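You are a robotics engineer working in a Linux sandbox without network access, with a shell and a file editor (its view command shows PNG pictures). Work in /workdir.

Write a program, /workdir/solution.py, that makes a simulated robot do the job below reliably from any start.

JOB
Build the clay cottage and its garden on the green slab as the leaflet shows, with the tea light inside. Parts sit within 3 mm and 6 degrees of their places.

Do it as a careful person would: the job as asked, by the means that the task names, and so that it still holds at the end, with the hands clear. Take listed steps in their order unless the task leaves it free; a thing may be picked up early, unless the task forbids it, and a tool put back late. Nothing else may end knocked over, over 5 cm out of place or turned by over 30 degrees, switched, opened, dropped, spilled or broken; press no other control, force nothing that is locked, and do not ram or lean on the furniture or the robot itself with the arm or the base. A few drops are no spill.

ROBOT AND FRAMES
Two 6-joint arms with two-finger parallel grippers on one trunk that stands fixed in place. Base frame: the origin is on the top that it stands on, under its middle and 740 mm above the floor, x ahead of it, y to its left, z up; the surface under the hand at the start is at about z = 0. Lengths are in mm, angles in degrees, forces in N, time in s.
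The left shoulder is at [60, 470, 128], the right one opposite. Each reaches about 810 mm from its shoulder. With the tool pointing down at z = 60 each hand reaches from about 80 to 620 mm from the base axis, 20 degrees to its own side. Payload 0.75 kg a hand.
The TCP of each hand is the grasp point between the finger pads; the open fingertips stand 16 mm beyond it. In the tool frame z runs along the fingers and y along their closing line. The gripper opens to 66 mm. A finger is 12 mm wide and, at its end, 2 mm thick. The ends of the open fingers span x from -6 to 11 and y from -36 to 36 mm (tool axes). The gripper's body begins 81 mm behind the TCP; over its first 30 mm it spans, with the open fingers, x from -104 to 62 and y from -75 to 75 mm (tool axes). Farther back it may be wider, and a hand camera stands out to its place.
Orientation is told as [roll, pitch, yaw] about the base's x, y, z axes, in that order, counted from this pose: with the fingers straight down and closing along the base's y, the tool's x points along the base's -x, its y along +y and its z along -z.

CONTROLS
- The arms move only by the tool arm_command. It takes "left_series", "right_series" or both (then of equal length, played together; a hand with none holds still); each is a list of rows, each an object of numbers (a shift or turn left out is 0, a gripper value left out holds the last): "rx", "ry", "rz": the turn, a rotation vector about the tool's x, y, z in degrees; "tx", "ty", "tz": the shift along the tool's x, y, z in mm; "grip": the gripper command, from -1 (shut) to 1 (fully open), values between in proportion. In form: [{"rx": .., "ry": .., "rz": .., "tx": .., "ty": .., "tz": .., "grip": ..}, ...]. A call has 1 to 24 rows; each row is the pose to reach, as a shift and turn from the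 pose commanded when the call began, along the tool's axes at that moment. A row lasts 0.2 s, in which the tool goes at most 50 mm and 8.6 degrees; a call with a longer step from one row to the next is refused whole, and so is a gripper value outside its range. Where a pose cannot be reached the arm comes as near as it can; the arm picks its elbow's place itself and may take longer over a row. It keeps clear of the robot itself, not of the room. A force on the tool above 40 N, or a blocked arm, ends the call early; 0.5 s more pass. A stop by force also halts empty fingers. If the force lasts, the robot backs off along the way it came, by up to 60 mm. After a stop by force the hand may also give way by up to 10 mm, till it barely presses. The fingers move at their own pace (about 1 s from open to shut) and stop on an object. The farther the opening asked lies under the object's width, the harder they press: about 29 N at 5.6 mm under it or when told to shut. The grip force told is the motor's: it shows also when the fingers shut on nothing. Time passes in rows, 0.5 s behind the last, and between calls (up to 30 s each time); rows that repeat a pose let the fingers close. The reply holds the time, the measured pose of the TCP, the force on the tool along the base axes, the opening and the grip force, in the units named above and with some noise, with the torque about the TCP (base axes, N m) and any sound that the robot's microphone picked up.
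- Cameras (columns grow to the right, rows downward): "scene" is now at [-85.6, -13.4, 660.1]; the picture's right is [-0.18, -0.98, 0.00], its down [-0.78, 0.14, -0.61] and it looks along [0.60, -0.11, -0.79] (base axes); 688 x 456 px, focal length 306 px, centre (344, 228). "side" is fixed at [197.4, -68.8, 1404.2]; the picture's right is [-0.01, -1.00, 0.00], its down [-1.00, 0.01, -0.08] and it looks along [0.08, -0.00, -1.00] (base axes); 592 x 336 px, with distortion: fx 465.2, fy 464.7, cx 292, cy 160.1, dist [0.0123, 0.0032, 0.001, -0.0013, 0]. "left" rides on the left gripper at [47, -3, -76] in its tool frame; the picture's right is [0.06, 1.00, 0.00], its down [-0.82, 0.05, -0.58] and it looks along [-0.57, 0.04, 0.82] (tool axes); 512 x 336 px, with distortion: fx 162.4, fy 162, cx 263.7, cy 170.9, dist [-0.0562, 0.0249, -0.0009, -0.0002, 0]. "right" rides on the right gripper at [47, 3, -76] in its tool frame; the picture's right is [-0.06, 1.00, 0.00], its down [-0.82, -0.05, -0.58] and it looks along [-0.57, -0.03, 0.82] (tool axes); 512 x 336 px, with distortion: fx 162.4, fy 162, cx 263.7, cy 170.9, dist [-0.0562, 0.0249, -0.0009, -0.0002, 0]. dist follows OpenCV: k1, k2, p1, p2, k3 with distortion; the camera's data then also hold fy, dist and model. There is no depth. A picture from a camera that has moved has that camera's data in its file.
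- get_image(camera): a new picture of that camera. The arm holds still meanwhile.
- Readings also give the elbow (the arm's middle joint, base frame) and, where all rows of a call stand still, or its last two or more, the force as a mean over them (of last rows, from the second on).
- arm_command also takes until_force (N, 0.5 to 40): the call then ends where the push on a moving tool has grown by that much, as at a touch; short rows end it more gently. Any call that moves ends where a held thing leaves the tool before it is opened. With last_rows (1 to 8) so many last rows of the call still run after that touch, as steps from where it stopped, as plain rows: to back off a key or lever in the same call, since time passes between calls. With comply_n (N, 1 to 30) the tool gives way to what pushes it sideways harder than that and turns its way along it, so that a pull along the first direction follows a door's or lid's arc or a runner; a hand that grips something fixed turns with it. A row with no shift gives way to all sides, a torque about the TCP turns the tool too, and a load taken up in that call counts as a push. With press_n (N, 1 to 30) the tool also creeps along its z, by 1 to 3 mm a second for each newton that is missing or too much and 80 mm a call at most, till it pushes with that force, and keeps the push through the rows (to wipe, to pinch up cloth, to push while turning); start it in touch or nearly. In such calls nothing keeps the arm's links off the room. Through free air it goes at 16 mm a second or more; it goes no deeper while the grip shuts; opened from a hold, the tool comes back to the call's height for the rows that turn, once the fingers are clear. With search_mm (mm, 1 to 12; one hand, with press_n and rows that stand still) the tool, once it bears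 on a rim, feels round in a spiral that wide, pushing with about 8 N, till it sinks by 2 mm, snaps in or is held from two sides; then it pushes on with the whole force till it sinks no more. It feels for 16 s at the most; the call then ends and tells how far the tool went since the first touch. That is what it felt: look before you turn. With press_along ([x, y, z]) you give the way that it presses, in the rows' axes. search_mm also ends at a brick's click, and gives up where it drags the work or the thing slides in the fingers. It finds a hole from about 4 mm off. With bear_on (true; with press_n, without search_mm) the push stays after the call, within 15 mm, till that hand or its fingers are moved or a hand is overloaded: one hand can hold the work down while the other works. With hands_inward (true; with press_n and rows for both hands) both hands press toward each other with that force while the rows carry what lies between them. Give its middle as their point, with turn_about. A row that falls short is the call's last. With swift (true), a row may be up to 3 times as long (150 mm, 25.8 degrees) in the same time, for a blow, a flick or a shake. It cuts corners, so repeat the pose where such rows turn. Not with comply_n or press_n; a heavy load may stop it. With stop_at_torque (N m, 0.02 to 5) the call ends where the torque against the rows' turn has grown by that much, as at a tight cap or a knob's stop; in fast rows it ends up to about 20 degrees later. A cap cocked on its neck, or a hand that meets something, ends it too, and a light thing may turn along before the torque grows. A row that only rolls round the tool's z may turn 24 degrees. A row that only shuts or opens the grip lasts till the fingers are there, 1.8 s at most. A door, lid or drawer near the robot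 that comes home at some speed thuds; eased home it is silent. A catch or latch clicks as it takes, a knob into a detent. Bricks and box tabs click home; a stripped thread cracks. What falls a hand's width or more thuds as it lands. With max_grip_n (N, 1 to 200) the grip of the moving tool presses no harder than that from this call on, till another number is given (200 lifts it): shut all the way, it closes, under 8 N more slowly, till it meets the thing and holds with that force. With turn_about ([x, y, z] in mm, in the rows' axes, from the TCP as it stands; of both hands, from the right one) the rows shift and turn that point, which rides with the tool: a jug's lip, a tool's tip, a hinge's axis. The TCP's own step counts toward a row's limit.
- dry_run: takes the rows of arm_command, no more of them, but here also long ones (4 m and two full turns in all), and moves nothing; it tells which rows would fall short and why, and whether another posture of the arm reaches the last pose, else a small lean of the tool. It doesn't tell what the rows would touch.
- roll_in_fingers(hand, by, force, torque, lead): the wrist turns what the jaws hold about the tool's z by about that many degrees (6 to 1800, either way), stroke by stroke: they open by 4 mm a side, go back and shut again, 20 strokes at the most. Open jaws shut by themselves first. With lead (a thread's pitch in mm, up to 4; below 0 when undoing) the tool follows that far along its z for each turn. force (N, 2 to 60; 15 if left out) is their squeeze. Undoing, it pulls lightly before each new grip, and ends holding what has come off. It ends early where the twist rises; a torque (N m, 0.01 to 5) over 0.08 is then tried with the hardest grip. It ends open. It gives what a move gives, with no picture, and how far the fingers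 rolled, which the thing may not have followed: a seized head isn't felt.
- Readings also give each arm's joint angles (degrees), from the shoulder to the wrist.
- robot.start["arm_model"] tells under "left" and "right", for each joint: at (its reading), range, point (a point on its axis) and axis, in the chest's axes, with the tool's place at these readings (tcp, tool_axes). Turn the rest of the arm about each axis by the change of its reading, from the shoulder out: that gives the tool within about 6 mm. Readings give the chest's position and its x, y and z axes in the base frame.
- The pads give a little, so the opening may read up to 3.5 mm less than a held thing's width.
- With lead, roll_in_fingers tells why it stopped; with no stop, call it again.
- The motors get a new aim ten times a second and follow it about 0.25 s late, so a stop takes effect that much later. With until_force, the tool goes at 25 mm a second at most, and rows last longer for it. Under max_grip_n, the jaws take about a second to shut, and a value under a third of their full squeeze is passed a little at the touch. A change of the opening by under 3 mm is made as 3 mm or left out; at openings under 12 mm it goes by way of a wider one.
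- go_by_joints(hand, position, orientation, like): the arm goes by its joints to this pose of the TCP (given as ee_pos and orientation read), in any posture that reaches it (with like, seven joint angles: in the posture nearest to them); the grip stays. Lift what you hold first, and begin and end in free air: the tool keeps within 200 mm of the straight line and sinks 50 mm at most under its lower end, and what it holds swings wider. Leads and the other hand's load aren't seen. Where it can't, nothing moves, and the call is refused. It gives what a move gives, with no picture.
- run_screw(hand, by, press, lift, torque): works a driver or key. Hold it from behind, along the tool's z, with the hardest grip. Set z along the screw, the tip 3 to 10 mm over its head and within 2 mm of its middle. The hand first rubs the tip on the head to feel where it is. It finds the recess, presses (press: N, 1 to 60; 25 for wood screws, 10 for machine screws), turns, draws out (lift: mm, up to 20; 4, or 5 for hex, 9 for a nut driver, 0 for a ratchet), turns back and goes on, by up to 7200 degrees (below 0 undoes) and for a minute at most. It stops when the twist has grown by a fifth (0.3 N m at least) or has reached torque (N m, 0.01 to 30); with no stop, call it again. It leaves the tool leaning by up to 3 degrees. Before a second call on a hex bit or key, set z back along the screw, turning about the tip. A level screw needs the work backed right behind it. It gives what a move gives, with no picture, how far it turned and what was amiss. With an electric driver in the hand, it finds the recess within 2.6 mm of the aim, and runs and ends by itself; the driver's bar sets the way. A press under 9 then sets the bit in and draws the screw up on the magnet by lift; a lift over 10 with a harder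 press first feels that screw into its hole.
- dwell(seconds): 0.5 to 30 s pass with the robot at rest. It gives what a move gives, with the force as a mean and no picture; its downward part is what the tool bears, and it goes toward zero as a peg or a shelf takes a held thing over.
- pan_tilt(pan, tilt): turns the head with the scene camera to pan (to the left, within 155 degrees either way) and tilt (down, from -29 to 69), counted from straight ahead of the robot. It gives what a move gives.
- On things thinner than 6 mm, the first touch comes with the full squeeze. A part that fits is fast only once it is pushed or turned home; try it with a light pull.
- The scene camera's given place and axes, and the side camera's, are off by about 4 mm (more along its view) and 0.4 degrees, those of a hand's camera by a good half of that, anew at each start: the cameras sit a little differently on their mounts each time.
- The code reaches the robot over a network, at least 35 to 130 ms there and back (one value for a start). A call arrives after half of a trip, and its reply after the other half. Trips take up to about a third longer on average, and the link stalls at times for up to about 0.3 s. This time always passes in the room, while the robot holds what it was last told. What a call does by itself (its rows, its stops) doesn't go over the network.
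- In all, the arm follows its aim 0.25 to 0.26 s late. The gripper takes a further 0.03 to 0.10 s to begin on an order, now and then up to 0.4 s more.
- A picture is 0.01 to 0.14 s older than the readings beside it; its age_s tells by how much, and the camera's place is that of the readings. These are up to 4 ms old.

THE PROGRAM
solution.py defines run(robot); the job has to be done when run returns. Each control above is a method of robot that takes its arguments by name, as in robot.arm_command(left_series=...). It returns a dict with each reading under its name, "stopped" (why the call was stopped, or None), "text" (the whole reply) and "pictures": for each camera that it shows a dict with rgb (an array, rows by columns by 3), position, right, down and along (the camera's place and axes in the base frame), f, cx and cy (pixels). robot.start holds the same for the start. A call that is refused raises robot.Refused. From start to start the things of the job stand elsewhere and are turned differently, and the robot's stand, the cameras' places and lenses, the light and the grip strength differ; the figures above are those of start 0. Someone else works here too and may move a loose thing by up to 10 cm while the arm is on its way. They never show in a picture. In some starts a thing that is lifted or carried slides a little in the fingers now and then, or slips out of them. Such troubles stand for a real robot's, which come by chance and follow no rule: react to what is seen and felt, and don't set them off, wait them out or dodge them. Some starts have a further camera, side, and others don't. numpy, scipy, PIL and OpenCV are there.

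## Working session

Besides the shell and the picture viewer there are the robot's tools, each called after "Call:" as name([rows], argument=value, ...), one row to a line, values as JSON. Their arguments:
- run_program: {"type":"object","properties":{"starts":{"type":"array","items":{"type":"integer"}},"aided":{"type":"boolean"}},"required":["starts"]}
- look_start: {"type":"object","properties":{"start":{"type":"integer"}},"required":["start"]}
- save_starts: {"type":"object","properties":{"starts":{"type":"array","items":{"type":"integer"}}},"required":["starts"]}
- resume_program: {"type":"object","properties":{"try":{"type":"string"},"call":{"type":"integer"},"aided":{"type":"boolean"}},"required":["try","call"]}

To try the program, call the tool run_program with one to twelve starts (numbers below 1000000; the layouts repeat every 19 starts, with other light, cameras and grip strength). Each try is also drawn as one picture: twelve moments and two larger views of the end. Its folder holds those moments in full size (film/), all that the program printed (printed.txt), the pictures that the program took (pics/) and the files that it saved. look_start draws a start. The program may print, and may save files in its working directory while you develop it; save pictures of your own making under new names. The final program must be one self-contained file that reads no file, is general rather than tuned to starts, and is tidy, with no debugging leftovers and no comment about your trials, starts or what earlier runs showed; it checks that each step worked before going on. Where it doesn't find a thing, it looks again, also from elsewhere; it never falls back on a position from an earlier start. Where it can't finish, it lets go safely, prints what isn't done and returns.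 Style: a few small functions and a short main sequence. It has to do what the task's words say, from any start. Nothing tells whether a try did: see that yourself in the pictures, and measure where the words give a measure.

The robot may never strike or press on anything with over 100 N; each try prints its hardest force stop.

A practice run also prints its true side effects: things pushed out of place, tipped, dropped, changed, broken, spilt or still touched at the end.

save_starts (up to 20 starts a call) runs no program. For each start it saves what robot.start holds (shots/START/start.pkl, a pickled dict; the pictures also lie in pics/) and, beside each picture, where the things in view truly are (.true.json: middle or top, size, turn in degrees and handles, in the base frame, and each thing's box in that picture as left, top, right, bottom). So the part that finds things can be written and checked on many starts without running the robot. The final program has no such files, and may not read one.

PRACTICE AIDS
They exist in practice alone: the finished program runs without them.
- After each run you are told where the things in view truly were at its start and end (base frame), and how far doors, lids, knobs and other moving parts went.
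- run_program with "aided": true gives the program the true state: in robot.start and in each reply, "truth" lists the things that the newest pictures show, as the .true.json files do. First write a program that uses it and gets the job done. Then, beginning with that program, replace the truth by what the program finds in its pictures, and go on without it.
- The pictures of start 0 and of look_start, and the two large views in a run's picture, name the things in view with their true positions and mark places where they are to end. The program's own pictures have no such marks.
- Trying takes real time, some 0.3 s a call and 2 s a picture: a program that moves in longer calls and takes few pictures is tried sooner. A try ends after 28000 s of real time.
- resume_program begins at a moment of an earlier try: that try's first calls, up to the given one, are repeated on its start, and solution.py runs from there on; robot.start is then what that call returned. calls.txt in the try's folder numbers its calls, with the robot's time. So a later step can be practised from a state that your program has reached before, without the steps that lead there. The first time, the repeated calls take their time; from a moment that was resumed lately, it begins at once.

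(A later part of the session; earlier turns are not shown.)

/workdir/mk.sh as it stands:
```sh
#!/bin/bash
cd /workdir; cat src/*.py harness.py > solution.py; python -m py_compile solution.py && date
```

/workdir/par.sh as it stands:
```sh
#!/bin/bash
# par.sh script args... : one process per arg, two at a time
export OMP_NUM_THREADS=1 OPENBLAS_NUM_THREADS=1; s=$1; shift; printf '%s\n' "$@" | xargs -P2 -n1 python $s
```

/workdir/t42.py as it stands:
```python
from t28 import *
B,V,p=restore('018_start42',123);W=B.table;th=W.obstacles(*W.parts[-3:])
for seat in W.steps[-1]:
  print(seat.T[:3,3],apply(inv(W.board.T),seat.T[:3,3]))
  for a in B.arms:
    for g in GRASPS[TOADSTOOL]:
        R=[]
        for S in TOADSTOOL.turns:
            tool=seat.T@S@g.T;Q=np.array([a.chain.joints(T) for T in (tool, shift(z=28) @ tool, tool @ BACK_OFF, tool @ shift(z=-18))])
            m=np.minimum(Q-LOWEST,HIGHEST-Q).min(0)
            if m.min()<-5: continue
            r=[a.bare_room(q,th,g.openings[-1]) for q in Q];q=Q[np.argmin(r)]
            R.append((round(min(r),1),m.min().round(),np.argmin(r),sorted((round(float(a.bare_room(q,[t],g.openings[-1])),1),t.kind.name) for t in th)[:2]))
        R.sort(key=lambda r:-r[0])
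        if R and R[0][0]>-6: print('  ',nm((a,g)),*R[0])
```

```bash
cd /workdir && cat src/h_plan.py src/i_work.py; cat harness.py
```

```text
# ---------------------------------------------------------------- planning grasps

BACK_OFF = shift(z=-38)
HEADROOM = 16


class Grasp:
    """The tool's pose in a part's frame, the part's width between the fingers, how much the grasp is to be
    avoided, and the openings with which the fingers may come and go, from wide to narrow."""

    def __init__(self, T, width, cost=0.0, plays=(22, 15, 9)):
        self.T, self.width, self.cost = T, width, cost
        self.openings = np.minimum(width + np.array(plays), 66)


def pinches(T, width, cost=0.0, tilts=(-60, -45, -30, -15, 0, 15, 30, 40, 50, 60, 70)):
    """Grasps with the fingertips at T, closing along its y, tilted so that the camera gets lower."""
    return [Grasp(T @ turn(y=-tilt) @ DOWN @ shift(*-FINGERTIP), width, cost + min(((tilt - 20) / 40) ** 2, 3))
            for tilt in tilts]


def sidelong(z, width, cost):
    """Grasps, deep and shallow, across a part that lies on its side."""
    return [Grasp(shift(z=z) @ turn(y=side * tilt) @ DOWN @ shift(*-FINGERTIP - back * UP), width, cost + back / 2)
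            for side in (1, -1) for tilt, back in ((80, 0), (100, 0), (65, 3), (90, 3), (115, 3))]


def nips(x, z, width, plays=(9,)):
    """Grasps with the very tips across a strip of a plate that lies flat."""
    return [Grasp(shift(x, 0, z) @ turn(z=yaw) @ turn(y=side * tilt) @ DOWN @ shift(*-FINGERTIP - 3 * UP), width, 10, plays)
            for yaw in (90, -90) for side in (1, -1) for tilt in (70, 90, 110)]


ABOUT = [np.eye(4), turn(z=180)]
UPTURNED = range(120, 241, 20)
GRASPS = {
    DOOR: pinches(shift(z=41), 8) + nips(0, 40, 24) + nips(0, 14, 24),
    LIGHT: pinches(shift(z=13), 38) + sidelong(8, 38, 9) + pinches(shift(z=8), 38, 6, UPTURNED),
    FRONT: [grasp for S in ABOUT for x, z, cost in ((9, 51, 0), (30, 53, 2), (-32, 54, 3))
            for grasp in pinches(shift(x, 0, z) @ S, 8, cost)] + nips(-42.1, 30, 29.7) + nips(28.1, 22, 57.7),
    BACK: [grasp for x, z, cost in ((0, 47, 0), (29, 52, 2), (-29, 52, 2))
           for grasp in pinches(shift(x, 0, z), 8, cost)] + nips(52.3, 51, 9.3, (5,)),
    GABLE: [grasp for x, z, cost in ((0, 66, 0), (22, 57, 2), (-22, 57, 2))
            for grasp in pinches(shift(x, 0, z), 8, cost)] + nips(41.3, 20, 9.3, (5,)),
    ROOF: [grasp for S in ABOUT for grasp in pinches(shift(z=53) @ S, 22, 0, range(-45, 50, 15))],
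    CHIMNEY: pinches(shift(z=22.5), 20) + sidelong(22.5, 20, 5) + pinches(shift(z=6), 12, 4, UPTURNED),
    TRUNK: pinches(shift(z=37), 14) + sidelong(12, 14, 9) + pinches(shift(z=12), 14, 6, UPTURNED),
    CROWN: pinches(shift(z=19), 46),
    FENCE: [grasp for x in range(-28, 29, 14) for grasp in pinches(shift(x, 0, 30), 6, abs(x) / 14)] + nips(0, 22, 64),
    TOADSTOOL: pinches(shift(z=26), 24) + sidelong(27, 24, 6) + pinches(shift(z=9), 8, 4, UPTURNED),
}
STEADY = (ROOF, CROWN, LIGHT)


def effort(arm, grasp, T, rise, things):
    """How hard it is for the arm to come to a part at T with this grasp and to raise it; infinite if it can't."""
    tool, room = T @ grasp.T, 30
    postures = [arm.chain.reach(pose) for pose in (tool, arm.raised(tool, rise), tool @ BACK_OFF, tool @ shift(z=-18))]
    if any(q is None for q in postures):
        return np.inf
    for q in postures:
        room = min(room, arm.bare_room(q, things, grasp.openings[-1]))
        if room < 0.8:
            return np.inf
    margins = np.minimum(np.array(postures) - LOWEST, HIGHEST - np.array(postures)).min(0)
    return 8 / room + (4 / (margins + 4)).sum()


def stances(hands, kind, T, rise, things):
    """For those of the hands (arm, grasp) that can serve a part at T: the effort and the part's pose to use."""
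    found = {}
    for hand in hands:
        efforts = [effort(*hand, T @ S, rise, things) for S in kind.turns]
        if min(efforts) < np.inf:
            found[hand] = min(efforts), T @ kind.turns[np.argmin(efforts)]
    return found


def meeting(kind, giver, taker, things):
    """A pose in the air in which one hand (arm, grasp) can pass a part to another: as each of them counts it."""
    (arm, grasp), (other, second) = giver, taker
    holding = hand_balls(grasp.T, grasp.width + 4)
    gaps = [between(holding, hand_balls(S @ second.T, second.width + 4), 0.2) for S in kind.turns]
    if max(gaps) < 3:
        return None
    S = kind.turns[np.argmax(gaps)]
    backs = [-T[:3, 2] for T in (grasp.T, S @ second.T)]
    shoulders = arm.chain.stand[:3, 3] - other.chain.stand[:3, 3]
    facing = np.eye(4)
    facing[:3, :3] = Rotation.align_vectors([unit(shoulders), UP], [unit(backs[0] - backs[1]), unit(sum(backs) + 0.01)],
                                            (9, 1))[0].as_matrix()
    choices = []
    for place, a, b, c in itertools.product(grid((220, 320), (-90, 0, 90), (150, 240)), (0, -25, 25), (0, -40, 40), (0, -30, 30)):
        T = shift(*place) @ turn(z=c) @ turn(x=a) @ turn(y=b) @ facing @ shift(*-kind.solid.middle)
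        if other.chain.reach(T @ S @ second.T) is not None:
            choices.append((effort(arm, grasp, T, 0, things) + effort(other, second, T @ S, 0, things) + place[2] / 200, T))
    cost, T = min(choices, key=lambda choice: choice[0], default=(np.inf, None))
    return (T, T @ S) if cost < np.inf else None


class Leg:
    """One hand's share in bringing a part to its seat: it takes the part in the pose start, carries it to the
    pose end, and there sets it into a seat or, with none, holds it out to the other hand."""

    def __init__(self, hand, start, end, seat):
        (self.arm, self.grasp), self.start, self.end, self.seat = hand, start, end, seat


def route(table, arms, part, seat, holder=None):
    """The easiest legs that bring a part into a seat, from where it rests or from the hand that holds it."""
    kind, things = part.kind, table.obstacles(part)
    hands = list(itertools.product(arms, GRASPS[kind])) + [holder] * bool(holder)
    starts = {holder: (0, None)} if holder else stances(hands, kind, part.T, 14 + HEADROOM, things)
    rests = [rest for rest in table.free(table.rests, part) if rest is not seat]
    rests += table.clear_spots(part) if kind in STEADY else []
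    serving = functools.cache(lambda place: stances(hands, kind, place.T, place.depth + HEADROOM, things))
    queue, order, done = [], itertools.count(), set()

    def offer(cost, hand, end, place, onward):
        cost += hand[1].cost
        heapq.heappush(queue, (cost + starts.get(hand, [14])[0], next(order), cost, hand, end, place, onward))

    for hand, (cost, end) in serving(seat).items():
        offer(cost, hand, end, seat, [])
    while queue:
        *_, cost, hand, end, place, onward = heapq.heappop(queue)
        if hand in done:
            continue
        if place is None:
            taker = onward[0].arm, onward[0].grasp
            poses = meeting(kind, hand, taker, things)
            if poses is None:
                continue
            end, onward = poses[0], [Leg(taker, poses[1], onward[0].end, onward[0].seat)] + onward[1:]
        done.add(hand)
        if hand in starts:
            return [Leg(hand, starts[hand][1], end, place)] + onward
        for rest in rests:
            if hand in serving(rest):
                extra, start = serving(rest)[hand]
                extra += abs(rest.T[1, 3]) / 60
                for bringer, (more, pose) in serving(rest).items():
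                    offer(cost + 6 + extra + more, bringer, pose, rest, [Leg(hand, start, end, place)] + onward)
        for giver in hands:
            if giver[0] is not hand[0]:
                offer(cost + 12, giver, None, None, [Leg(hand, None, end, place)] + onward)
    raise Trouble(f"no grasp brings the {kind.name} to its place")


# ---------------------------------------------------------------- building

class Builder:
    """Picks the parts up and sets them into their seats."""

    def __init__(self, robot):
        self.arms = left, right = Arm(robot, "left"), Arm(robot, "right")
        left.other, right.other = right, left
        self.table, self.mishaps = Table(), (Trouble, robot.Refused)
        self.lookout = Lookout(robot, self.arms, self.table)

    @property
    def holder(self):
        """The arm that holds a part, with the grasp that it has on it by now."""
        return next(((arm, Grasp(inv(arm.hold), arm.grasp.width)) for arm in self.arms if arm.held), None)

    def feel(self, arm):
        """Checks by the fingers' opening that the part is still between them."""
        part = arm.held
        part.T = arm.tool @ arm.hold
        if abs(arm.width - arm.grasp.width + 1.5) > 3.2:
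            arm.held = part.T = None
            raise Trouble(f"the {part.kind.name} is not in the {arm.name} hand")

    def take(self, part, leg):
        """Shuts the leg's hand on the part."""
        arm, grasp, things = leg.arm, leg.grasp, self.table.obstacles(part)
        part.T = Thing(part.kind, leg.start).twin(part.T)
        at, before = (arm.chain.joints(part.T @ grasp.T @ T) for T in (np.eye(4), BACK_OFF))
        arm.grip(max(grasp.openings, key=lambda width: min(arm.bare_room(at, things, width), 4)))
        arm.travel(before, things + [part])
        self.lookout.recheck(arm, part)
        arm.grasp = grasp
        arm.settle(part.T @ grasp.T)
        note("at grasp", gap(np.eye(4), inv(part.T @ grasp.T) @ arm.tool)) #dev
        arm.grip(0)
        note("shut", arm.width, gap(np.eye(4), inv(part.T @ grasp.T) @ arm.tool)) #dev
        miss = (inv(arm.tool) @ part.T @ grasp.T)[:3, 3] * (1, 0, 1)
        arm.held, arm.hold = part, shift(*miss) @ inv(grasp.T)
        self.feel(arm)

    def let_go(self, arm):
        opening, arm.held, arm.grasp = arm.grasp.openings[-1], None, None
        arm.grip(max(opening, arm.width + 4))
        arm.glide(arm.tool @ BACK_OFF)

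    def lift(self, arm, rise):
        arm.glide(arm.raised(arm.tool, rise), 0.15)
        self.feel(arm)

    def carry(self, arm, T):
        arm.travel(arm.chain.joints(T @ inv(arm.hold)), self.table.obstacles(arm.held))
        self.feel(arm)

    def withdraw(self):
        """Takes the hands, with what they hold, clear of the things and out of the scene camera's way."""
        for arm in sorted(self.arms, key=lambda arm: bool(arm.held)):
            with contextlib.suppress(Trouble):
                if arm.held:
                    self.feel(arm)
                for _ in range(3):
                    if arm.held and arm.room(arm.q, self.table.obstacles(arm.held)) < 8:
                        self.lift(arm, 25)
            with contextlib.suppress(Trouble):
                if arm.grasp and not arm.held:
                    self.let_go(arm)
        for arm in sorted(self.arms, key=lambda arm: arm.q[0]):
            if np.abs(arm.q - PARKED).max() > 5:
                arm.adrift = True
                arm.travel(PARKED, self.table.obstacles(arm.held))
            if arm.held:
                self.feel(arm)
            else:
                arm.grip(66)

    def watch(self, arm, poses):
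        """Views of the held part, from its own hand and from the other, which stays clear of the arm as it
        brings the part into these poses."""
        tools = [T @ inv(arm.hold) @ back for T in poses for back in (np.eye(4), BACK_OFF)]
        keep_off = np.vstack([arm.balls(arm.chain.joints(T), arm.grasp.openings[-1]) for T in tools])
        arm.other.grip(66)
        own = self.lookout.look(arm)
        with contextlib.suppress(Trouble):
            return [own, self.lookout.observe(arm.other, arm.held, [own], keep_off, HEADROOM)]
        return [own, self.lookout.overview()]

    def wiggle(self, arm, T, push):
        """Presses the tool down from a pose and rocks it along its closing line, sweeping slowly across that line."""
        along, end = unit(T[:3, 1] * (1, 1, 0)), shift(z=-push) @ T
        poses = []
        for i in range(20):
            rocked = shift(*0.45 * push * (-1) ** (i // 2) * along) @ arm.chain.pressed(T, push)
            sweep = 2 * np.sin(i * np.pi / 9.5) * np.cross(UP, along)
            poses.append(shift(*sweep) @ nudged(end, gap(end, rocked) * min(1, (19 - i) / 6)))
        arm.play([arm.chain.joints(pose) for pose in poses])

    def insert(self, arm, seat, goal):
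        """Lines the held part up over each gate of a seat, eases it through, and pushes it home."""
        eyes = self.lookout

        def pose(height):
            return shift(z=height) @ goal @ inv(arm.hold)

        def miss():
            return apply(arm.tool, FINGERTIP) - apply(pose(0), FINGERTIP)

        def height():
            """How high the part's higher end is over its place."""
            slant = abs((arm.tool @ arm.hold)[2, 0]) * seat.kind.solid.high[0] * (not seat.kind.round)
            note("at", miss() @ goal[:3, :3] + slant * UP) #dev
            return miss()[2] + slant

        def measure():
            self.feel(arm)
            return eyes.gauge(arm, [eyes.look(arm), eyes.look(arm.other)], seat)

        goal = eyes.gauge(arm, self.watch(arm, [arm.held.T, goal]), seat, 6)
        for gate in seat.gates:
            for push in (5, 5, 6, 7.5, 9, 9):
                if arm.bare_room(arm.chain.joints(pose(0)), self.table.obstacles(arm.held), arm.width) < -2:
                    raise Trouble(f"the {seat.kind.name} has shifted in the fingers")
                arm.settle(pose(gate + 4), 2)
                note("over gate", gate) #dev
                goal = measure()
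                arm.glide(pose(gate - push), 0.06)
                if height() > gate - 3 and (push > 5 or seat.base is not self.table.roof):
                    self.wiggle(arm, pose(gate), push + 0.5)
                goal = measure()
                if height() < gate - 2.5:
                    break
            else:
                raise Trouble(f"the {seat.kind.name} doesn't go in")
        for push in (2, 5, 8):
            arm.glide(shift(*-miss() - push * UP) @ arm.tool, 0.1)
            goal = measure()
            if height() < 1.4:
                break
        aim = shift(z=-0.5) @ arm.tool
        for _ in range(6):
            if np.linalg.norm(self.table.drift(seat)) > 1:
                note("drift", self.table.drift(seat)) #dev
                aim = shift(*-self.table.drift(seat)) @ aim
                arm.glide(aim, 0.06)
                measure()

    def set_in(self, leg):
        """Carries the held part to the leg's seat, puts it in and lets go."""
        arm, seat = leg.arm, leg.seat
        goal = Thing(seat.kind, leg.end).twin(seat.T)
        self.carry(arm, shift(z=seat.depth + HEADROOM) @ goal)
        if seat.gates:
            self.insert(arm, seat, goal)
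        else:
            arm.settle(shift(z=5) @ goal @ inv(arm.hold), 2)
            arm.glide(shift(z=-3) @ goal @ inv(arm.hold), 0.1)
        self.let_go(arm)

    def put_down(self):
        """Sets the held part down on a clear spot, upright if that can be done."""
        hand, part = self.holder, self.holder[0].held
        for attitude in (np.eye(4), DOWN @ inv(hand[1].T)):
            for spot in self.table.clear_spots(part, attitude):
                for _, pose in stances([hand], part.kind, spot.T, HEADROOM, self.table.obstacles(part)).values():
                    return self.set_in(Leg(hand, None, pose, spot))
        raise Trouble(f"there is no clear spot for the {part.kind.name}")

    def pass_on(self, part, leg):
        """Does one leg of a part's route."""
        arm, other = leg.arm, leg.arm.other
        if other.held:
            self.take(part, leg)
            self.let_go(other)
            other.travel(PARKED, self.table.obstacles())
        elif not arm.held:
            other.travel(PARKED, self.table.obstacles())
            self.take(part, leg)
            self.lift(arm, 14 + HEADROOM)
        if leg.seat:
            self.set_in(leg)
        else:
            self.carry(arm, leg.end)
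            self.lookout.gauge(arm, self.watch(arm, [leg.end]), span=6)

    def bring(self, part, seat):
        """Brings a part into a seat or, if it has to be gripped anew on the way, to where it rests meanwhile."""
        legs = route(self.table, self.arms, part, seat, self.holder)
        note("route", *[x for leg in legs for x in (leg.arm.name, round(lean(leg.grasp.T @ DOWN) * np.sign(-leg.grasp.T[2, 0])), apply(leg.grasp.T, FINGERTIP).round(), "seat" if leg.seat else ">")]) #dev
        for leg in legs:
            try:
                self.pass_on(part, leg)
            except Trouble:
                leg.grasp.cost += 2
                raise
            if leg.seat:
                return self.lookout.inspect(part, leg.seat)

    def choose(self, seat):
        """The part that is to go into a seat, measured where it rests."""
        parts = [part for part in self.table.loose() if part.kind is seat.kind]
        part = min(parts, key=lambda part: (part.tries // 3, np.inf if part.T is None else apart(part.T, seat.T)[0]))
        part.tries += 1
        if part.T is None:
            self.lookout.seek(part)
        self.lookout.locate(part)
        return part

    def fill(self, seat):
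        """Gets a part into a seat, beginning anew from whatever a failed try has left."""
        self.table.false_leads.clear()
        held_for = 0
        for _ in range(10):
            try:
                self.withdraw()
                self.lookout.refresh()
                note("==== FILL", seat.kind.name) #dev
                held_for = held_for + 1 if self.holder else 0
                if held_for == 2:
                    self.put_down()
                    continue
                part = self.holder[0].held if self.holder else self.choose(seat)
                if not self.table.seated(part, seat):
                    self.bring(part, seat)
                if self.table.seated(part, seat):
                    part.T, self.table.built[seat] = part.twin(seat.T), part
                    return
            except self.mishaps as mishap:
                print(f"Trying again: {mishap}.")
                note("TROUBLE", mishap) #dev
        raise Trouble(f"the {seat.kind.name} could not be put in its place")

    def get_bearings(self):
        for pan, tilt in ((-8, 57), (5, 52), (-20, 52)):
            try:
                self.withdraw()
                return self.lookout.survey(pan, tilt)
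            except self.mishaps as mishap:
                print(f"Looking again: {mishap}.")
                note("TROUBLE", mishap) #dev
        raise Trouble("the kit is not to be made out")

    def build(self):
        for _ in range(3):
            if self.table.unfilled():
                for seat in self.table.unfilled():
                    self.fill(seat)
                self.withdraw()
                self.lookout.review()

    def finish(self):
        """Puts down whatever is still held, and takes the hands clear."""
        for _ in range(3):
            with contextlib.suppress(*self.mishaps):
                self.withdraw()
                if not self.holder:
                    return
                self.put_down()


def run(robot):
    builder = Builder(robot)
    globals()["_B"] = builder #dev
    try:
        builder.get_bearings()
        builder.build()
    except builder.mishaps as mishap:
        print(f"Stopping: {mishap}.")
    builder.finish()
    missing = [seat.kind.name for seat in builder.table.unfilled()]
    print(f"Not done: {', '.join(missing)}." if missing else "The cottage and its garden are built.")


# ---- development harness
import pickle, time, traceback, builtins
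np.set_printoptions(precision=2, suppress=True, linewidth=200)
_LOG = []
_TXT = []
def note(*a):
    _TXT.append('[%d] ' % len(_LOG) + ' '.join('%.2f' % x if isinstance(x, float) else '(' + ' '.join('%g' % (round(float(y), 1 if abs(x).max() > 1 else 2) + 0) for y in x.ravel()) + ')' if isinstance(x, np.ndarray) else str(x) for x in a))
_SNAP = []; _REAL = {}
def snap(tag, views, extra=None):
    _TXT[-1] += ' #%d' % len(_SNAP)
    _SNAP.append(dict(tag=tag, at=len(_LOG), views=[(v.meta, v.T, v.balls, v.q) for v in views], things=[(t.kind.name, t.T) for t in _B.table.stands + [_B.table.board] + _B.table.parts],
                      extra=extra and (extra.kind.name, extra.T), arms=[(a.chain.errors, a.q, a.width, a.held and _B.table.parts.index(a.held), a.hold) for a in _B.arms]))
class _Tap:
    def __init__(s, r):
        s.r = r; s.start = r.start; s.Refused = r.Refused
    def __getattr__(s, n):
        def f(**kw):
            t0 = time.time()
            try: o = getattr(s.r, n)(**kw); _REAL[n] = _REAL.get(n, 0) + np.array([1, time.time() - t0])
            except s.Refused as e:
                _LOG.append((n, kw, {'refused': str(e)})); note('REFUSED', e); raise
            d = {k: v for k, v in o.items() if k not in ('pictures', 'text')}
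            d['text'] = '\n'.join(l for l in o['text'].split('\n') if not l.startswith(('t:', 'left_', 'right_', 'chest', 'head', 'left joints allow', 'right joints allow')))
            if n != 'get_image' and (d['text'] or o['stopped']): note('TEXT', o['stopped'], '|', d['text'])
            d['pictures'] = {c: {k: v for k, v in p.items() if k != 'rgb'} for c, p in (o.get('pictures') or {}).items()}
            _LOG.append((n, kw, d))
            return o
        return f
_run = run
def run(robot):
    t = time.time(); c = time.process_time()
    try: _run(_Tap(robot))
    except Exception:
        note(traceback.format_exc()); print(traceback.format_exc()[-400:])
    finally:
        note('real', time.time() - t, 'cpu', time.process_time() - c, 'rss', __import__('resource').getrusage(0).ru_maxrss // 1024, *[x for kv in _REAL.items() for x in kv])
        pickle.dump((robot.start, _LOG), open('log.pkl', 'wb')); open('notes.txt', 'w').write('\n'.join(_TXT) + '\n'); pickle.dump(_SNAP, open('snap.pkl', 'wb'))
```

```bash
cd /workdir && ./mk.sh && time ./par.sh t17.py 0 1 2 3 4 5 6 7 8 9 10 11 12 13 14 15 16 17 18 2>&1 | sort -n
```

```text
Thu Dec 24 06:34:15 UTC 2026
0 te:l0 do:l15 ba:l30 do:l15 ga:l30 ga:l15 ro:r30 ch:r30 tr:r15 cr:r15 fe:r15 to:r30 to:r15 to:r30 15s
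1 te:l0 do:l15 ba:l15 do:l15 ga:l30 ga:l15 ro:r30 ch:r15 tr:r15 cr:r15 fe:r15 to:r30 to:r15 to:r30 14s
2 te:r15 do:l15 ba:l15 do:l15 ga:l30 ga:l15 ro:r30 ch:r30 tr:r15 cr:r15 fe:r15 to:r30 to:r120>l15 to:r15 18s
3 te:l0 do:l15 do:l15 ba:l15 ga:l15 ga:l15 ro:r15_l15 ch:r30 tr:r30 cr:r40 fe:r0 to:r-80>l15 to:r15 to:r15 19s
4 te:r0 do:l30 ba:l15 do:l30 ga:l70 ga:l15 ro:r15 ch:r30 tr:r30 cr:r40 fe:r40@-14>l50@-14 to:r30_r65_l-15(20s) to:r30_r65 to:r-15 37s
5 te:r0 do:l0 ba:l15 do:l15 ga:l40 ga:l15 ro:r15 ch:r15 tr:r15 cr:r15 fe:r15 to:r15 to:r15 to:r15 14s
6 te:r0 do:l15 ba:l15 do:l15 ga:l40 ga:l15 ro:r15 ch:r30 tr:r40 cr:r50 fe:r40@-14>l50@-14 to:l30 to:l30 to:r30 15s
7 te:l0 do:l15 ba:l30 do:l15 ga:l30 ga:l15 ro:r30 ch:r30 tr:r15 cr:r15 fe:r15 to:l30 to:r30 to:r15 14s
8 do:l30 te:r15 do:l30 ba:l30 ga:r70 ga:l30 ro:r15 ch:r15 tr:r30 cr:r40 fe:r40@-14>l50@-14 to:l30 to:r50 to:r15 17s
9 te:r0 do:r30 ba:l30 do:l30 ga:r50 ga:r40 ro:r15 ch:r30 tr:r30 cr:r30 fe:r50@-14>l40@-14 to:l30 to:r70_r30 to:r-30 18s
10 te:l15 do:l15 do:l15 ba:l15 ga:l30 ga:l15 ro:r30 ch:r30 tr:r15 cr:r15 fe:r15 to:r30 to:r15 to:r50 15s
11 te:r15 do:l15 ba:l15 do:l15 ga:l30 ga:l15 ro:r30 ch:r15 tr:r15 cr:r15 fe:r15 to:r30 to:r15 to:r-15 14s
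12 te:r0 do:l30 ba:l50@-29>r40 do:l30 ga:l40 ga:l30 ro:r30 ch:r15 tr:r15 cr:r15 fe:r15 to:l30 to:r30 to:r0 15s
13 te:l0 do:l15 do:l15 ba:l15 ga:l30 ga:l15 ro:r45 ch:r30 tr:r15 cr:r15 fe:r15 to:r30 to:r15 to:r15 15s
14 te:r0 do:l15 ba:l30 do:l30 ga:l50 ga:l30 ro:r30 ch:r15 tr:r15 cr:r15 fe:r15 to:r15 to:r30 to:r15 13s
15 te:r0 do:l15 do:l15 ba:l15 ga:l30 ga:l15 ro:r30 ch:r70 tr:r15 cr:r15 fe:r15 to:r15 to:r15 to:r15 14s
16 te:l0 do:l15 ba:l15 do:l15 ga:l30 ga:l15 ro:r30 ch:r60 tr:r15 cr:r15 fe:r15 to:r30 to:r15 to:r15 15s
17 te:r15 do:l15 ba:l40 do:l15 ga:l40 ga:l30 ro:r30 ch:r90 tr:r15 cr:r15 fe:r30 to:l15 to:l50 to:r30 14s
18 te:r0 do:r30 ba:r70 do:r50 ga:l40 ga:l30 ro:r15 ch:r15 tr:r15 cr:r15 fe:r15 to:l30 to:r50_l15 to:r0 16s
real	2m46.008s
user	5m20.536s
sys	0m0.996s
```

```bash
cd /workdir && python t42.py 2>&1 | tail -50
```

```text
[383.32 104.15  17.  ] [-100.76   17.11    8.  ]
   l-45 5.8 16.0 0 [(5.8, 'rack'), (7.6, 'slab')]
   l-30 8.0 -5.0 0 [(8.0, 'slab'), (11.7, 'roof')]
   l-15 8.7 24.0 0 [(8.7, 'slab'), (12.6, 'roof')]
   l0 9.7 35.0 0 [(9.7, 'slab'), (11.9, 'roof')]
   l15 8.7 28.0 0 [(8.7, 'slab'), (17.2, 'fence')]
   l30 8.0 1.0 0 [(8.0, 'slab'), (12.2, 'roof')]
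   l40 7.7 29.0 0 [(7.7, 'slab'), (8.4, 'fence')]
   l50 7.6 32.0 0 [(7.6, 'slab'), (8.3, 'fence')]
   l60 6.9 32.0 0 [(6.9, 'rack'), (7.6, 'slab')]
   l65 -0.0 31.0 0 [(-0.0, 'rack'), (3.7, 'fence')]
[447.68  23.28  17.  ] [-19.36  80.79   8.  ]
   l-45 -1.8 27.0 0 [(-1.8, 'fence'), (1.2, 'roof')]
   l-30 0.4 26.0 0 [(0.4, 'roof'), (2.5, 'fence')]
   l-15 1.2 -1.0 0 [(1.2, 'fence'), (4.5, 'roof')]
   l15 1.7 -3.0 0 [(1.7, 'fence'), (3.8, 'roof')]
   l30 0.1 25.0 0 [(0.1, 'roof'), (3.2, 'fence')]
   l40 -0.0 27.0 0 [(-0.0, 'fence'), (1.0, 'roof')]
   l50 -2.1 27.0 3 [(-2.1, 'fence'), (8.7, 'roof')]
   l60 -1.9 7.0 0 [(-1.9, 'fence'), (7.6, 'slab')]
   l65 -1.1 6.0 0 [(-1.1, 'fence'), (9.9, 'slab')]
   r-45 -4.2 9.0 0 [(-4.2, 'roof'), (7.6, 'slab')]
   r-30 0.4 -4.0 0 [(0.4, 'roof'), (8.0, 'slab')]
   r40 -1.6 6.0 0 [(-1.6, 'roof'), (7.7, 'slab')]
   r50 -4.3 9.0 0 [(-4.3, 'roof'), (7.6, 'slab')]
   r60 -3.7 8.0 0 [(-3.7, 'roof'), (7.6, 'slab')]
   r70 -2.6 5.0 0 [(-2.6, 'slab'), (1.1, 'roof')]
   r65 2.0 7.0 0 [(2.0, 'roof'), (3.3, 'slab')]
[450.95 -62.5   17.  ] [66.45 83.34  8.  ]
   l-45 -2.1 2.0 0 [(-2.1, 'roof'), (7.2, 'gable')]
   l50 -1.5 5.0 0 [(-1.5, 'roof'), (7.6, 'slab')]
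   l60 -1.3 6.0 0 [(-1.3, 'roof'), (6.9, 'gable')]
   l70 -2.9 4.0 0 [(-2.9, 'roof'), (-1.2, 'fence')]
   l65 -2.0 5.0 0 [(-2.0, 'roof'), (9.1, 'fence')]
   r-45 2.4 11.0 2 [(2.4, 'leaflet'), (29.2, 'pots')]
   r-30 4.8 14.0 1 [(4.8, 'roof'), (16.6, 'gable')]
   r-15 8.7 -5.0 0 [(8.7, 'slab'), (11.5, 'roof')]
   r0 2.9 8.0 0 [(2.9, 'roof'), (9.0, 'doorway wall')]
   r15 8.7 -3.0 0 [(8.7, 'slab'), (10.9, 'roof')]
   r30 4.7 13.0 1 [(4.7, 'roof'), (16.5, 'gable')]
   r40 4.9 13.0 1 [(4.9, 'roof'), (16.5, 'gable')]
   r50 4.6 10.0 1 [(4.6, 'roof'), (16.7, 'gable')]
   r60 4.6 5.0 1 [(4.6, 'roof'), (17.0, 'gable')]
   r70 0.9 14.0 1 [(0.9, 'roof'), (13.1, 'gable')]
   r65 2.4 16.0 1 [(2.4, 'roof'), (15.3, 'gable')]
```

Call:
run_program(starts=[61,41,47,55,46], aided=true)

```text
start 61: the program ran to its end; ended at 1724 s after 917 calls; force stops 0; side effects: none; picture: runs/019_start61/film.png
truly, at the start (base frame, mm): green clay garden slab middle [385.0, 11.0, 19.0], turned 100.0 degrees; battery tea light middle [116.0, -192.0, 17.0], turned -58.0 degrees; cottage back wall middle [476.0, 230.0, 46.0], turned -90.0 degrees; cottage doorway wall middle [421.0, 230.0, 46.0], turned -90.0 degrees; blue clay door middle [256.0, 230.0, 42.0], turned -90.0 degrees; cottage gable wall middle [366.0, 230.0, 57.0], turned -90.0 degrees; cottage gable wall middle [311.0, 230.0, 57.0], turned -90.0 degrees; red clay roof middle [456.0, -210.0, 41.0], turned -90.0 degrees; square clay chimney middle [555.0, -301.0, 16.0], turned 64.0 degrees; clay tree trunk middle [446.0, -385.0, 44.0], turned -90.0 degrees; clay tree crown middle [341.0, -200.0, 30.0], turned -90.0 degrees; white clay fence middle [381.0, -355.0, 36.0], turned -90.0 degrees;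 red clay toadstool middle [171.0, -326.0, 18.0], turned 80.0 degrees; red clay toadstool middle [195.0, -441.0, 18.0], turned -145.0 degrees; red clay toadstool middle [199.0, -392.0, 18.0], turned -147.0 degrees; slab rack middle [371.0, 230.0, 18.0], turned -90.0 degrees
truly, at the end (base frame, mm): green clay garden slab middle [385.0, 11.0, 19.0], turned 100.0 degrees; battery tea light middle [372.0, -21.0, 40.0], turned -137.0 degrees; cottage back wall middle [340.0, -27.0, 49.0], turned -80.0 degrees; cottage doorway wall middle [403.0, -16.0, 49.0], turned 100.0 degrees; cottage gable wall middle [379.0, -64.0, 71.0], turned 10.0 degrees; cottage gable wall middle [364.0, 20.0, 71.0], turned 10.0 degrees; red clay roof middle [371.0, -21.0, 103.0], turned 100.0 degrees; square clay chimney middle [366.0, 5.0, 139.0], turned -170.0 degrees; clay tree trunk middle [337.0, 82.0, 46.0], turned -19.0 degrees; clay tree crown middle [337.0, 83.0, 84.0], turned 159.0 degrees; white clay fence middle [432.0, 78.0, 38.0], turned 100.0 degrees; red clay toadstool middle [388.0, 100.0, 35.0], turned -148.0 degrees; red clay toadstool middle [454.0, -66.0, 35.0], turned 133.0 degrees; red clay toadstool middle [451.0, 20.0, 35.0], turned 69.0 degrees; garden pieces block middle [360.0, -355.0, 18.0], turned -90.0 degrees; slab rack middle [371.0, 230.0, 18.0], turned -90.0 degrees
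Trying again: the left arm didn't get there (stopped in row 8 (left hand): the held thing left the tool; the commanded pose is now the measured one).
Trying again: the right arm didn't get there (out of reach).
Trying again: the right arm didn't get there (out of reach).
The cottage and its garden are built.

start 41: the program ran to its end; ended at 1396 s after 769 calls; force stops 0; side effects: none; picture: runs/019_start41/film.png
truly, at the start (base frame, mm): green clay garden slab middle [366.0, 16.0, 19.0], turned -14.0 degrees; battery tea light middle [154.0, 42.0, 17.0], turned 178.0 degrees; cottage back wall middle [476.0, 230.0, 46.0], turned -90.0 degrees; cottage doorway wall middle [421.0, 230.0, 46.0], turned -90.0 degrees; blue clay door middle [256.0, 230.0, 42.0], turned -90.0 degrees; cottage gable wall middle [366.0, 230.0, 57.0], turned -90.0 degrees; cottage gable wall middle [311.0, 230.0, 57.0], turned -90.0 degrees; red clay roof middle [467.0, -182.0, 41.0], turned -84.0 degrees; square clay chimney middle [531.0, -301.0, 25.0], turned -117.0 degrees; clay tree trunk middle [446.0, -385.0, 44.0], turned -90.0 degrees; clay tree crown middle [341.0, -200.0, 30.0], turned -90.0 degrees; white clay fence middle [381.0, -355.0, 36.0], turned -90.0 degrees; red clay toadstool middle [136.0, -80.0, 9.0], turned -115.0 degrees; red clay toadstool middle [179.0, -358.0, 18.0], turned -17.0 degrees; red clay toadstool middle [169.0, -193.0, 18.0], turned -21.0 degrees; cottage ware board middle [371.0, 0.0, 5.0], turned -90.0 degrees
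truly, at the end (base frame, mm): green clay garden slab middle [366.0, 16.0, 19.0], turned -14.0 degrees; battery tea light middle [342.0, 41.0, 40.0], turned -159.0 degrees; cottage back wall middle [350.0, 72.0, 49.0], turned -14.0 degrees; cottage doorway wall middle [334.0, 10.0, 49.0], turned -14.0 degrees; blue clay door middle [320.0, 13.0, 40.0], turned -14.0 degrees; cottage gable wall middle [384.0, 30.0, 71.0], turned -104.0 degrees; cottage gable wall middle [301.0, 51.0, 71.0], turned -104.0 degrees; red clay roof middle [342.0, 40.0, 103.0], turned -14.0 degrees; square clay chimney middle [367.0, 34.0, 139.0], turned -14.0 degrees; clay tree trunk middle [450.0, 31.0, 46.0], turned 60.0 degrees; clay tree crown middle [450.0, 30.0, 84.0], turned -104.0 degrees; white clay fence middle [408.0, -54.0, 38.0], turned 166.0 degrees; red clay toadstool middle [267.0, -15.0, 35.0], turned 82.0 degrees; red clay toadstool middle [346.0, -48.0, 35.0], turned -135.0 degrees; red clay toadstool middle [446.0, -23.0, 35.0], turned -109.0 degrees; garden pieces block middle [361.0, -355.0, 18.0], turned -90.0 degrees
The cottage and its garden are built.

start 47: the program ran to its end; ended at 1606 s after 851 calls; force stops 0; side effects: none; picture: runs/019_start47/film.png
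truly, at the start (base frame, mm): green clay garden slab middle [357.0, -35.0, 19.0], turned 107.0 degrees; battery tea light middle [108.0, -10.0, 17.0], turned 177.0 degrees; cottage back wall middle [426.0, 180.0, 46.0], turned -90.0 degrees; cottage doorway wall middle [371.0, 180.0, 46.0], turned -90.0 degrees; blue clay door middle [206.0, 180.0, 42.0], turned -90.0 degrees; cottage gable wall middle [316.0, 180.0, 57.0], turned -90.0 degrees; cottage gable wall middle [261.0, 180.0, 57.0], turned -90.0 degrees; red clay roof middle [406.0, -260.0, 41.0], turned -90.0 degrees; square clay chimney middle [518.0, -322.0, 16.0], turned -130.0 degrees; clay tree trunk middle [396.0, -435.0, 44.0], turned -90.0 degrees; clay tree crown middle [291.0, -250.0, 30.0], turned -90.0 degrees; white clay fence middle [331.0, -405.0, 36.0], turned -90.0 degrees; red clay toadstool middle [151.0, -181.0, 18.0], turned 105.0 degrees; red clay toadstool middle [115.0, -362.0, 18.0], turned -84.0 degrees; red clay toadstool middle [132.0, -228.0, 13.0], turned -80.0 degrees; garden pieces block middle [311.0, -405.0, 18.0], turned -90.0 degrees
truly, at the end (base frame, mm): green clay garden slab middle [357.0, -36.0, 19.0], turned 107.0 degrees; battery tea light middle [349.0, -69.0, 40.0], turned -162.0 degrees; cottage back wall middle [318.0, -79.0, 49.0], turned -73.0 degrees; cottage doorway wall middle [379.0, -60.0, 49.0], turned 107.0 degrees; blue clay door middle [384.0, -74.0, 40.0], turned -73.0 degrees; cottage gable wall middle [360.0, -110.0, 71.0], turned -163.0 degrees; cottage gable wall middle [335.0, -28.0, 71.0], turned -163.0 degrees; red clay roof middle [348.0, -69.0, 103.0], turned 107.0 degrees; square clay chimney middle [340.0, -45.0, 139.0],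 turned -73.0 degrees; clay tree trunk middle [301.0, 29.0, 46.0], turned -16.0 degrees; clay tree crown middle [300.0, 29.0, 84.0], turned 122.0 degrees; white clay fence middle [396.0, 36.0, 38.0], turned 107.0 degrees; red clay toadstool middle [349.0, 53.0, 35.0], turned 106.0 degrees; red clay toadstool middle [436.0, -104.0, 35.0], turned 142.0 degrees; red clay toadstool middle [422.0, -19.0, 35.0], turned 29.0 degrees; garden pieces block middle [311.0, -405.0, 18.0], turned -90.0 degrees
Trying again: the toadstool has shifted in the fingers.
The cottage and its garden are built.

start 55: the program ran to its end; ended at 1389 s after 751 calls; force stops 0; side effects: none; picture: runs/019_start55/film.png
truly, at the start (base frame, mm): green clay garden slab middle [404.0, 17.0, 19.0], turned -179.0 degrees; battery tea light middle [151.0, -215.0, 17.0], turned 31.0 degrees; cottage back wall middle [476.0, 230.0, 46.0], turned -90.0 degrees; cottage doorway wall middle [421.0, 230.0, 46.0], turned -90.0 degrees; blue clay door middle [256.0, 230.0, 42.0], turned -90.0 degrees; cottage gable wall middle [366.0, 230.0, 57.0], turned -90.0 degrees; cottage gable wall middle [311.0, 230.0, 57.0], turned -90.0 degrees; red clay roof middle [456.0, -210.0, 41.0], turned -90.0 degrees; square clay chimney middle [566.0, -435.0, 10.0], turned 104.0 degrees; clay tree trunk middle [446.0, -385.0, 44.0], turned -90.0 degrees; clay tree crown middle [341.0, -200.0, 30.0], turned -90.0 degrees; white clay fence middle [381.0, -355.0, 36.0], turned -90.0 degrees; red clay toadstool middle [248.0, -46.0, 27.0], turned -1.0 degrees; red clay toadstool middle [210.0, -328.0, 27.0], turned -142.0 degrees; red clay toadstool middle [189.0, -270.0, 18.0], turned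 81.0 degrees; cottage ware board middle [371.0, 0.0, 5.0], turned -90.0 degrees
truly, at the end (base frame, mm): green clay garden slab middle [404.0, 17.0, 19.0], turned -179.0 degrees; battery tea light middle [435.0, 0.0, 40.0], turned -85.0 degrees; cottage back wall middle [435.0, -32.0, 49.0], turned 1.0 degrees; cottage doorway wall middle [434.0, 32.0, 49.0], turned -179.0 degrees; blue clay door middle [447.0, 32.0, 40.0], turned 1.0 degrees; cottage gable wall middle [478.0, 2.0, 71.0], turned -89.0 degrees; cottage gable wall middle [392.0, 0.0, 71.0], turned -89.0 degrees; red clay roof middle [435.0, 1.0, 103.0], turned -179.0 degrees; square clay chimney middle [409.0, 0.0, 139.0], turned 92.0 degrees; clay tree trunk middle [327.0, -19.0, 46.0], turned 32.0 degrees; clay tree crown middle [326.0, -18.0, 84.0], turned -179.0 degrees; white clay fence middle [345.0, 75.0, 38.0], turned 1.0 degrees; red clay toadstool middle [491.0, 75.0, 35.0], turned -44.0 degrees; red clay toadstool middle [316.0, 34.0, 35.0], turned -110.0 degrees; red clay toadstool middle [406.0, 84.0, 35.0], turned 37.0 degrees; garden pieces block middle [361.0, -355.0, 18.0], turned -90.0 degrees
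The cottage and its garden are built.

start 46: the program ran to its end; ended at 834 s after 315 calls; force stops 0; side effects: none; picture: runs/019_start46/film.png
truly, at the start (base frame, mm): green clay garden slab middle [418.0, -24.0, 19.0], turned 90.0 degrees; battery tea light middle [268.0, 108.0, 26.0], turned -77.0 degrees; cottage back wall middle [476.0, 230.0, 46.0], turned -90.0 degrees; cottage doorway wall middle [421.0, 230.0, 46.0], turned -90.0 degrees; blue clay door middle [256.0, 230.0, 42.0], turned -90.0 degrees; cottage gable wall middle [366.0, 230.0, 57.0], turned -90.0 degrees; cottage gable wall middle [311.0, 230.0, 57.0], turned -90.0 degrees; red clay roof middle [456.0, -210.0, 41.0], turned -90.0 degrees; square clay chimney middle [510.0, -297.0, 25.0], turned -58.0 degrees; clay tree trunk middle [446.0, -385.0, 44.0], turned -90.0 degrees; clay tree crown middle [341.0, -200.0, 30.0], turned -90.0 degrees; white clay fence middle [381.0, -355.0, 36.0], turned -90.0 degrees; red clay toadstool middle [186.0, -142.0, 18.0], turned -93.0 degrees; red clay toadstool middle [263.0, -229.0, 27.0], turned -71.0 degrees; red clay toadstool middle [186.0, -206.0, 18.0], turned -66.0 degrees; cottage ware board middle [371.0, 0.0, 5.0], turned -90.0 degrees
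truly, at the end (base frame, mm): green clay garden slab middle [418.0, -24.0, 19.0], turned 90.0 degrees; battery tea light middle [268.0, 108.0, 26.0], turned -77.0 degrees; cottage back wall middle [476.0, 230.0, 46.0], turned -90.0 degrees; cottage doorway wall middle [421.0, 230.0, 46.0], turned -90.0 degrees; blue clay door middle [432.0, -37.0, 30.0], turned -6.0 degrees; cottage gable wall middle [366.0, 230.0, 57.0], turned -90.0 degrees; cottage gable wall middle [311.0, 230.0, 57.0], turned -90.0 degrees; red clay roof middle [456.0, -210.0, 41.0], turned -90.0 degrees; square clay chimney middle [510.0, -297.0, 25.0], turned -58.0 degrees; clay tree trunk middle [446.0, -385.0, 44.0], turned -90.0 degrees; clay tree crown middle [341.0, -200.0, 30.0], turned -90.0 degrees; white clay fence middle [381.0, -355.0, 36.0], turned -90.0 degrees; red clay toadstool middle [186.0, -142.0, 18.0], turned -93.0 degrees; red clay toadstool middle [263.0, -229.0, 27.0], turned -71.0 degrees; red clay toadstool middle [186.0, -206.0, 18.0], turned -66.0 degrees; garden pieces block middle [361.0, -355.0, 18.0], turned -90.0 degrees
Trying again: the door is not where it was seen.
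Trying again: the door is not where it was seen.
Trying again: the door is not where it was seen.
Trying again: no grasp brings the door to its place.
Trying again: the door is not where it was seen.
Trying again: the door is not where it was seen.
Trying again: the door is not where it was seen.
Trying again: no grasp brings the door to its place.
Trying again: the door is not where it was seen.
Trying again: no grasp brings the door to its place.
Stopping: the door could not be put in its place.
Not done: door, tea light, doorway wall, back wall, gable, gable, roof, chimney, trunk, crown, fence, toadstool, toadstool, toadstool.
```

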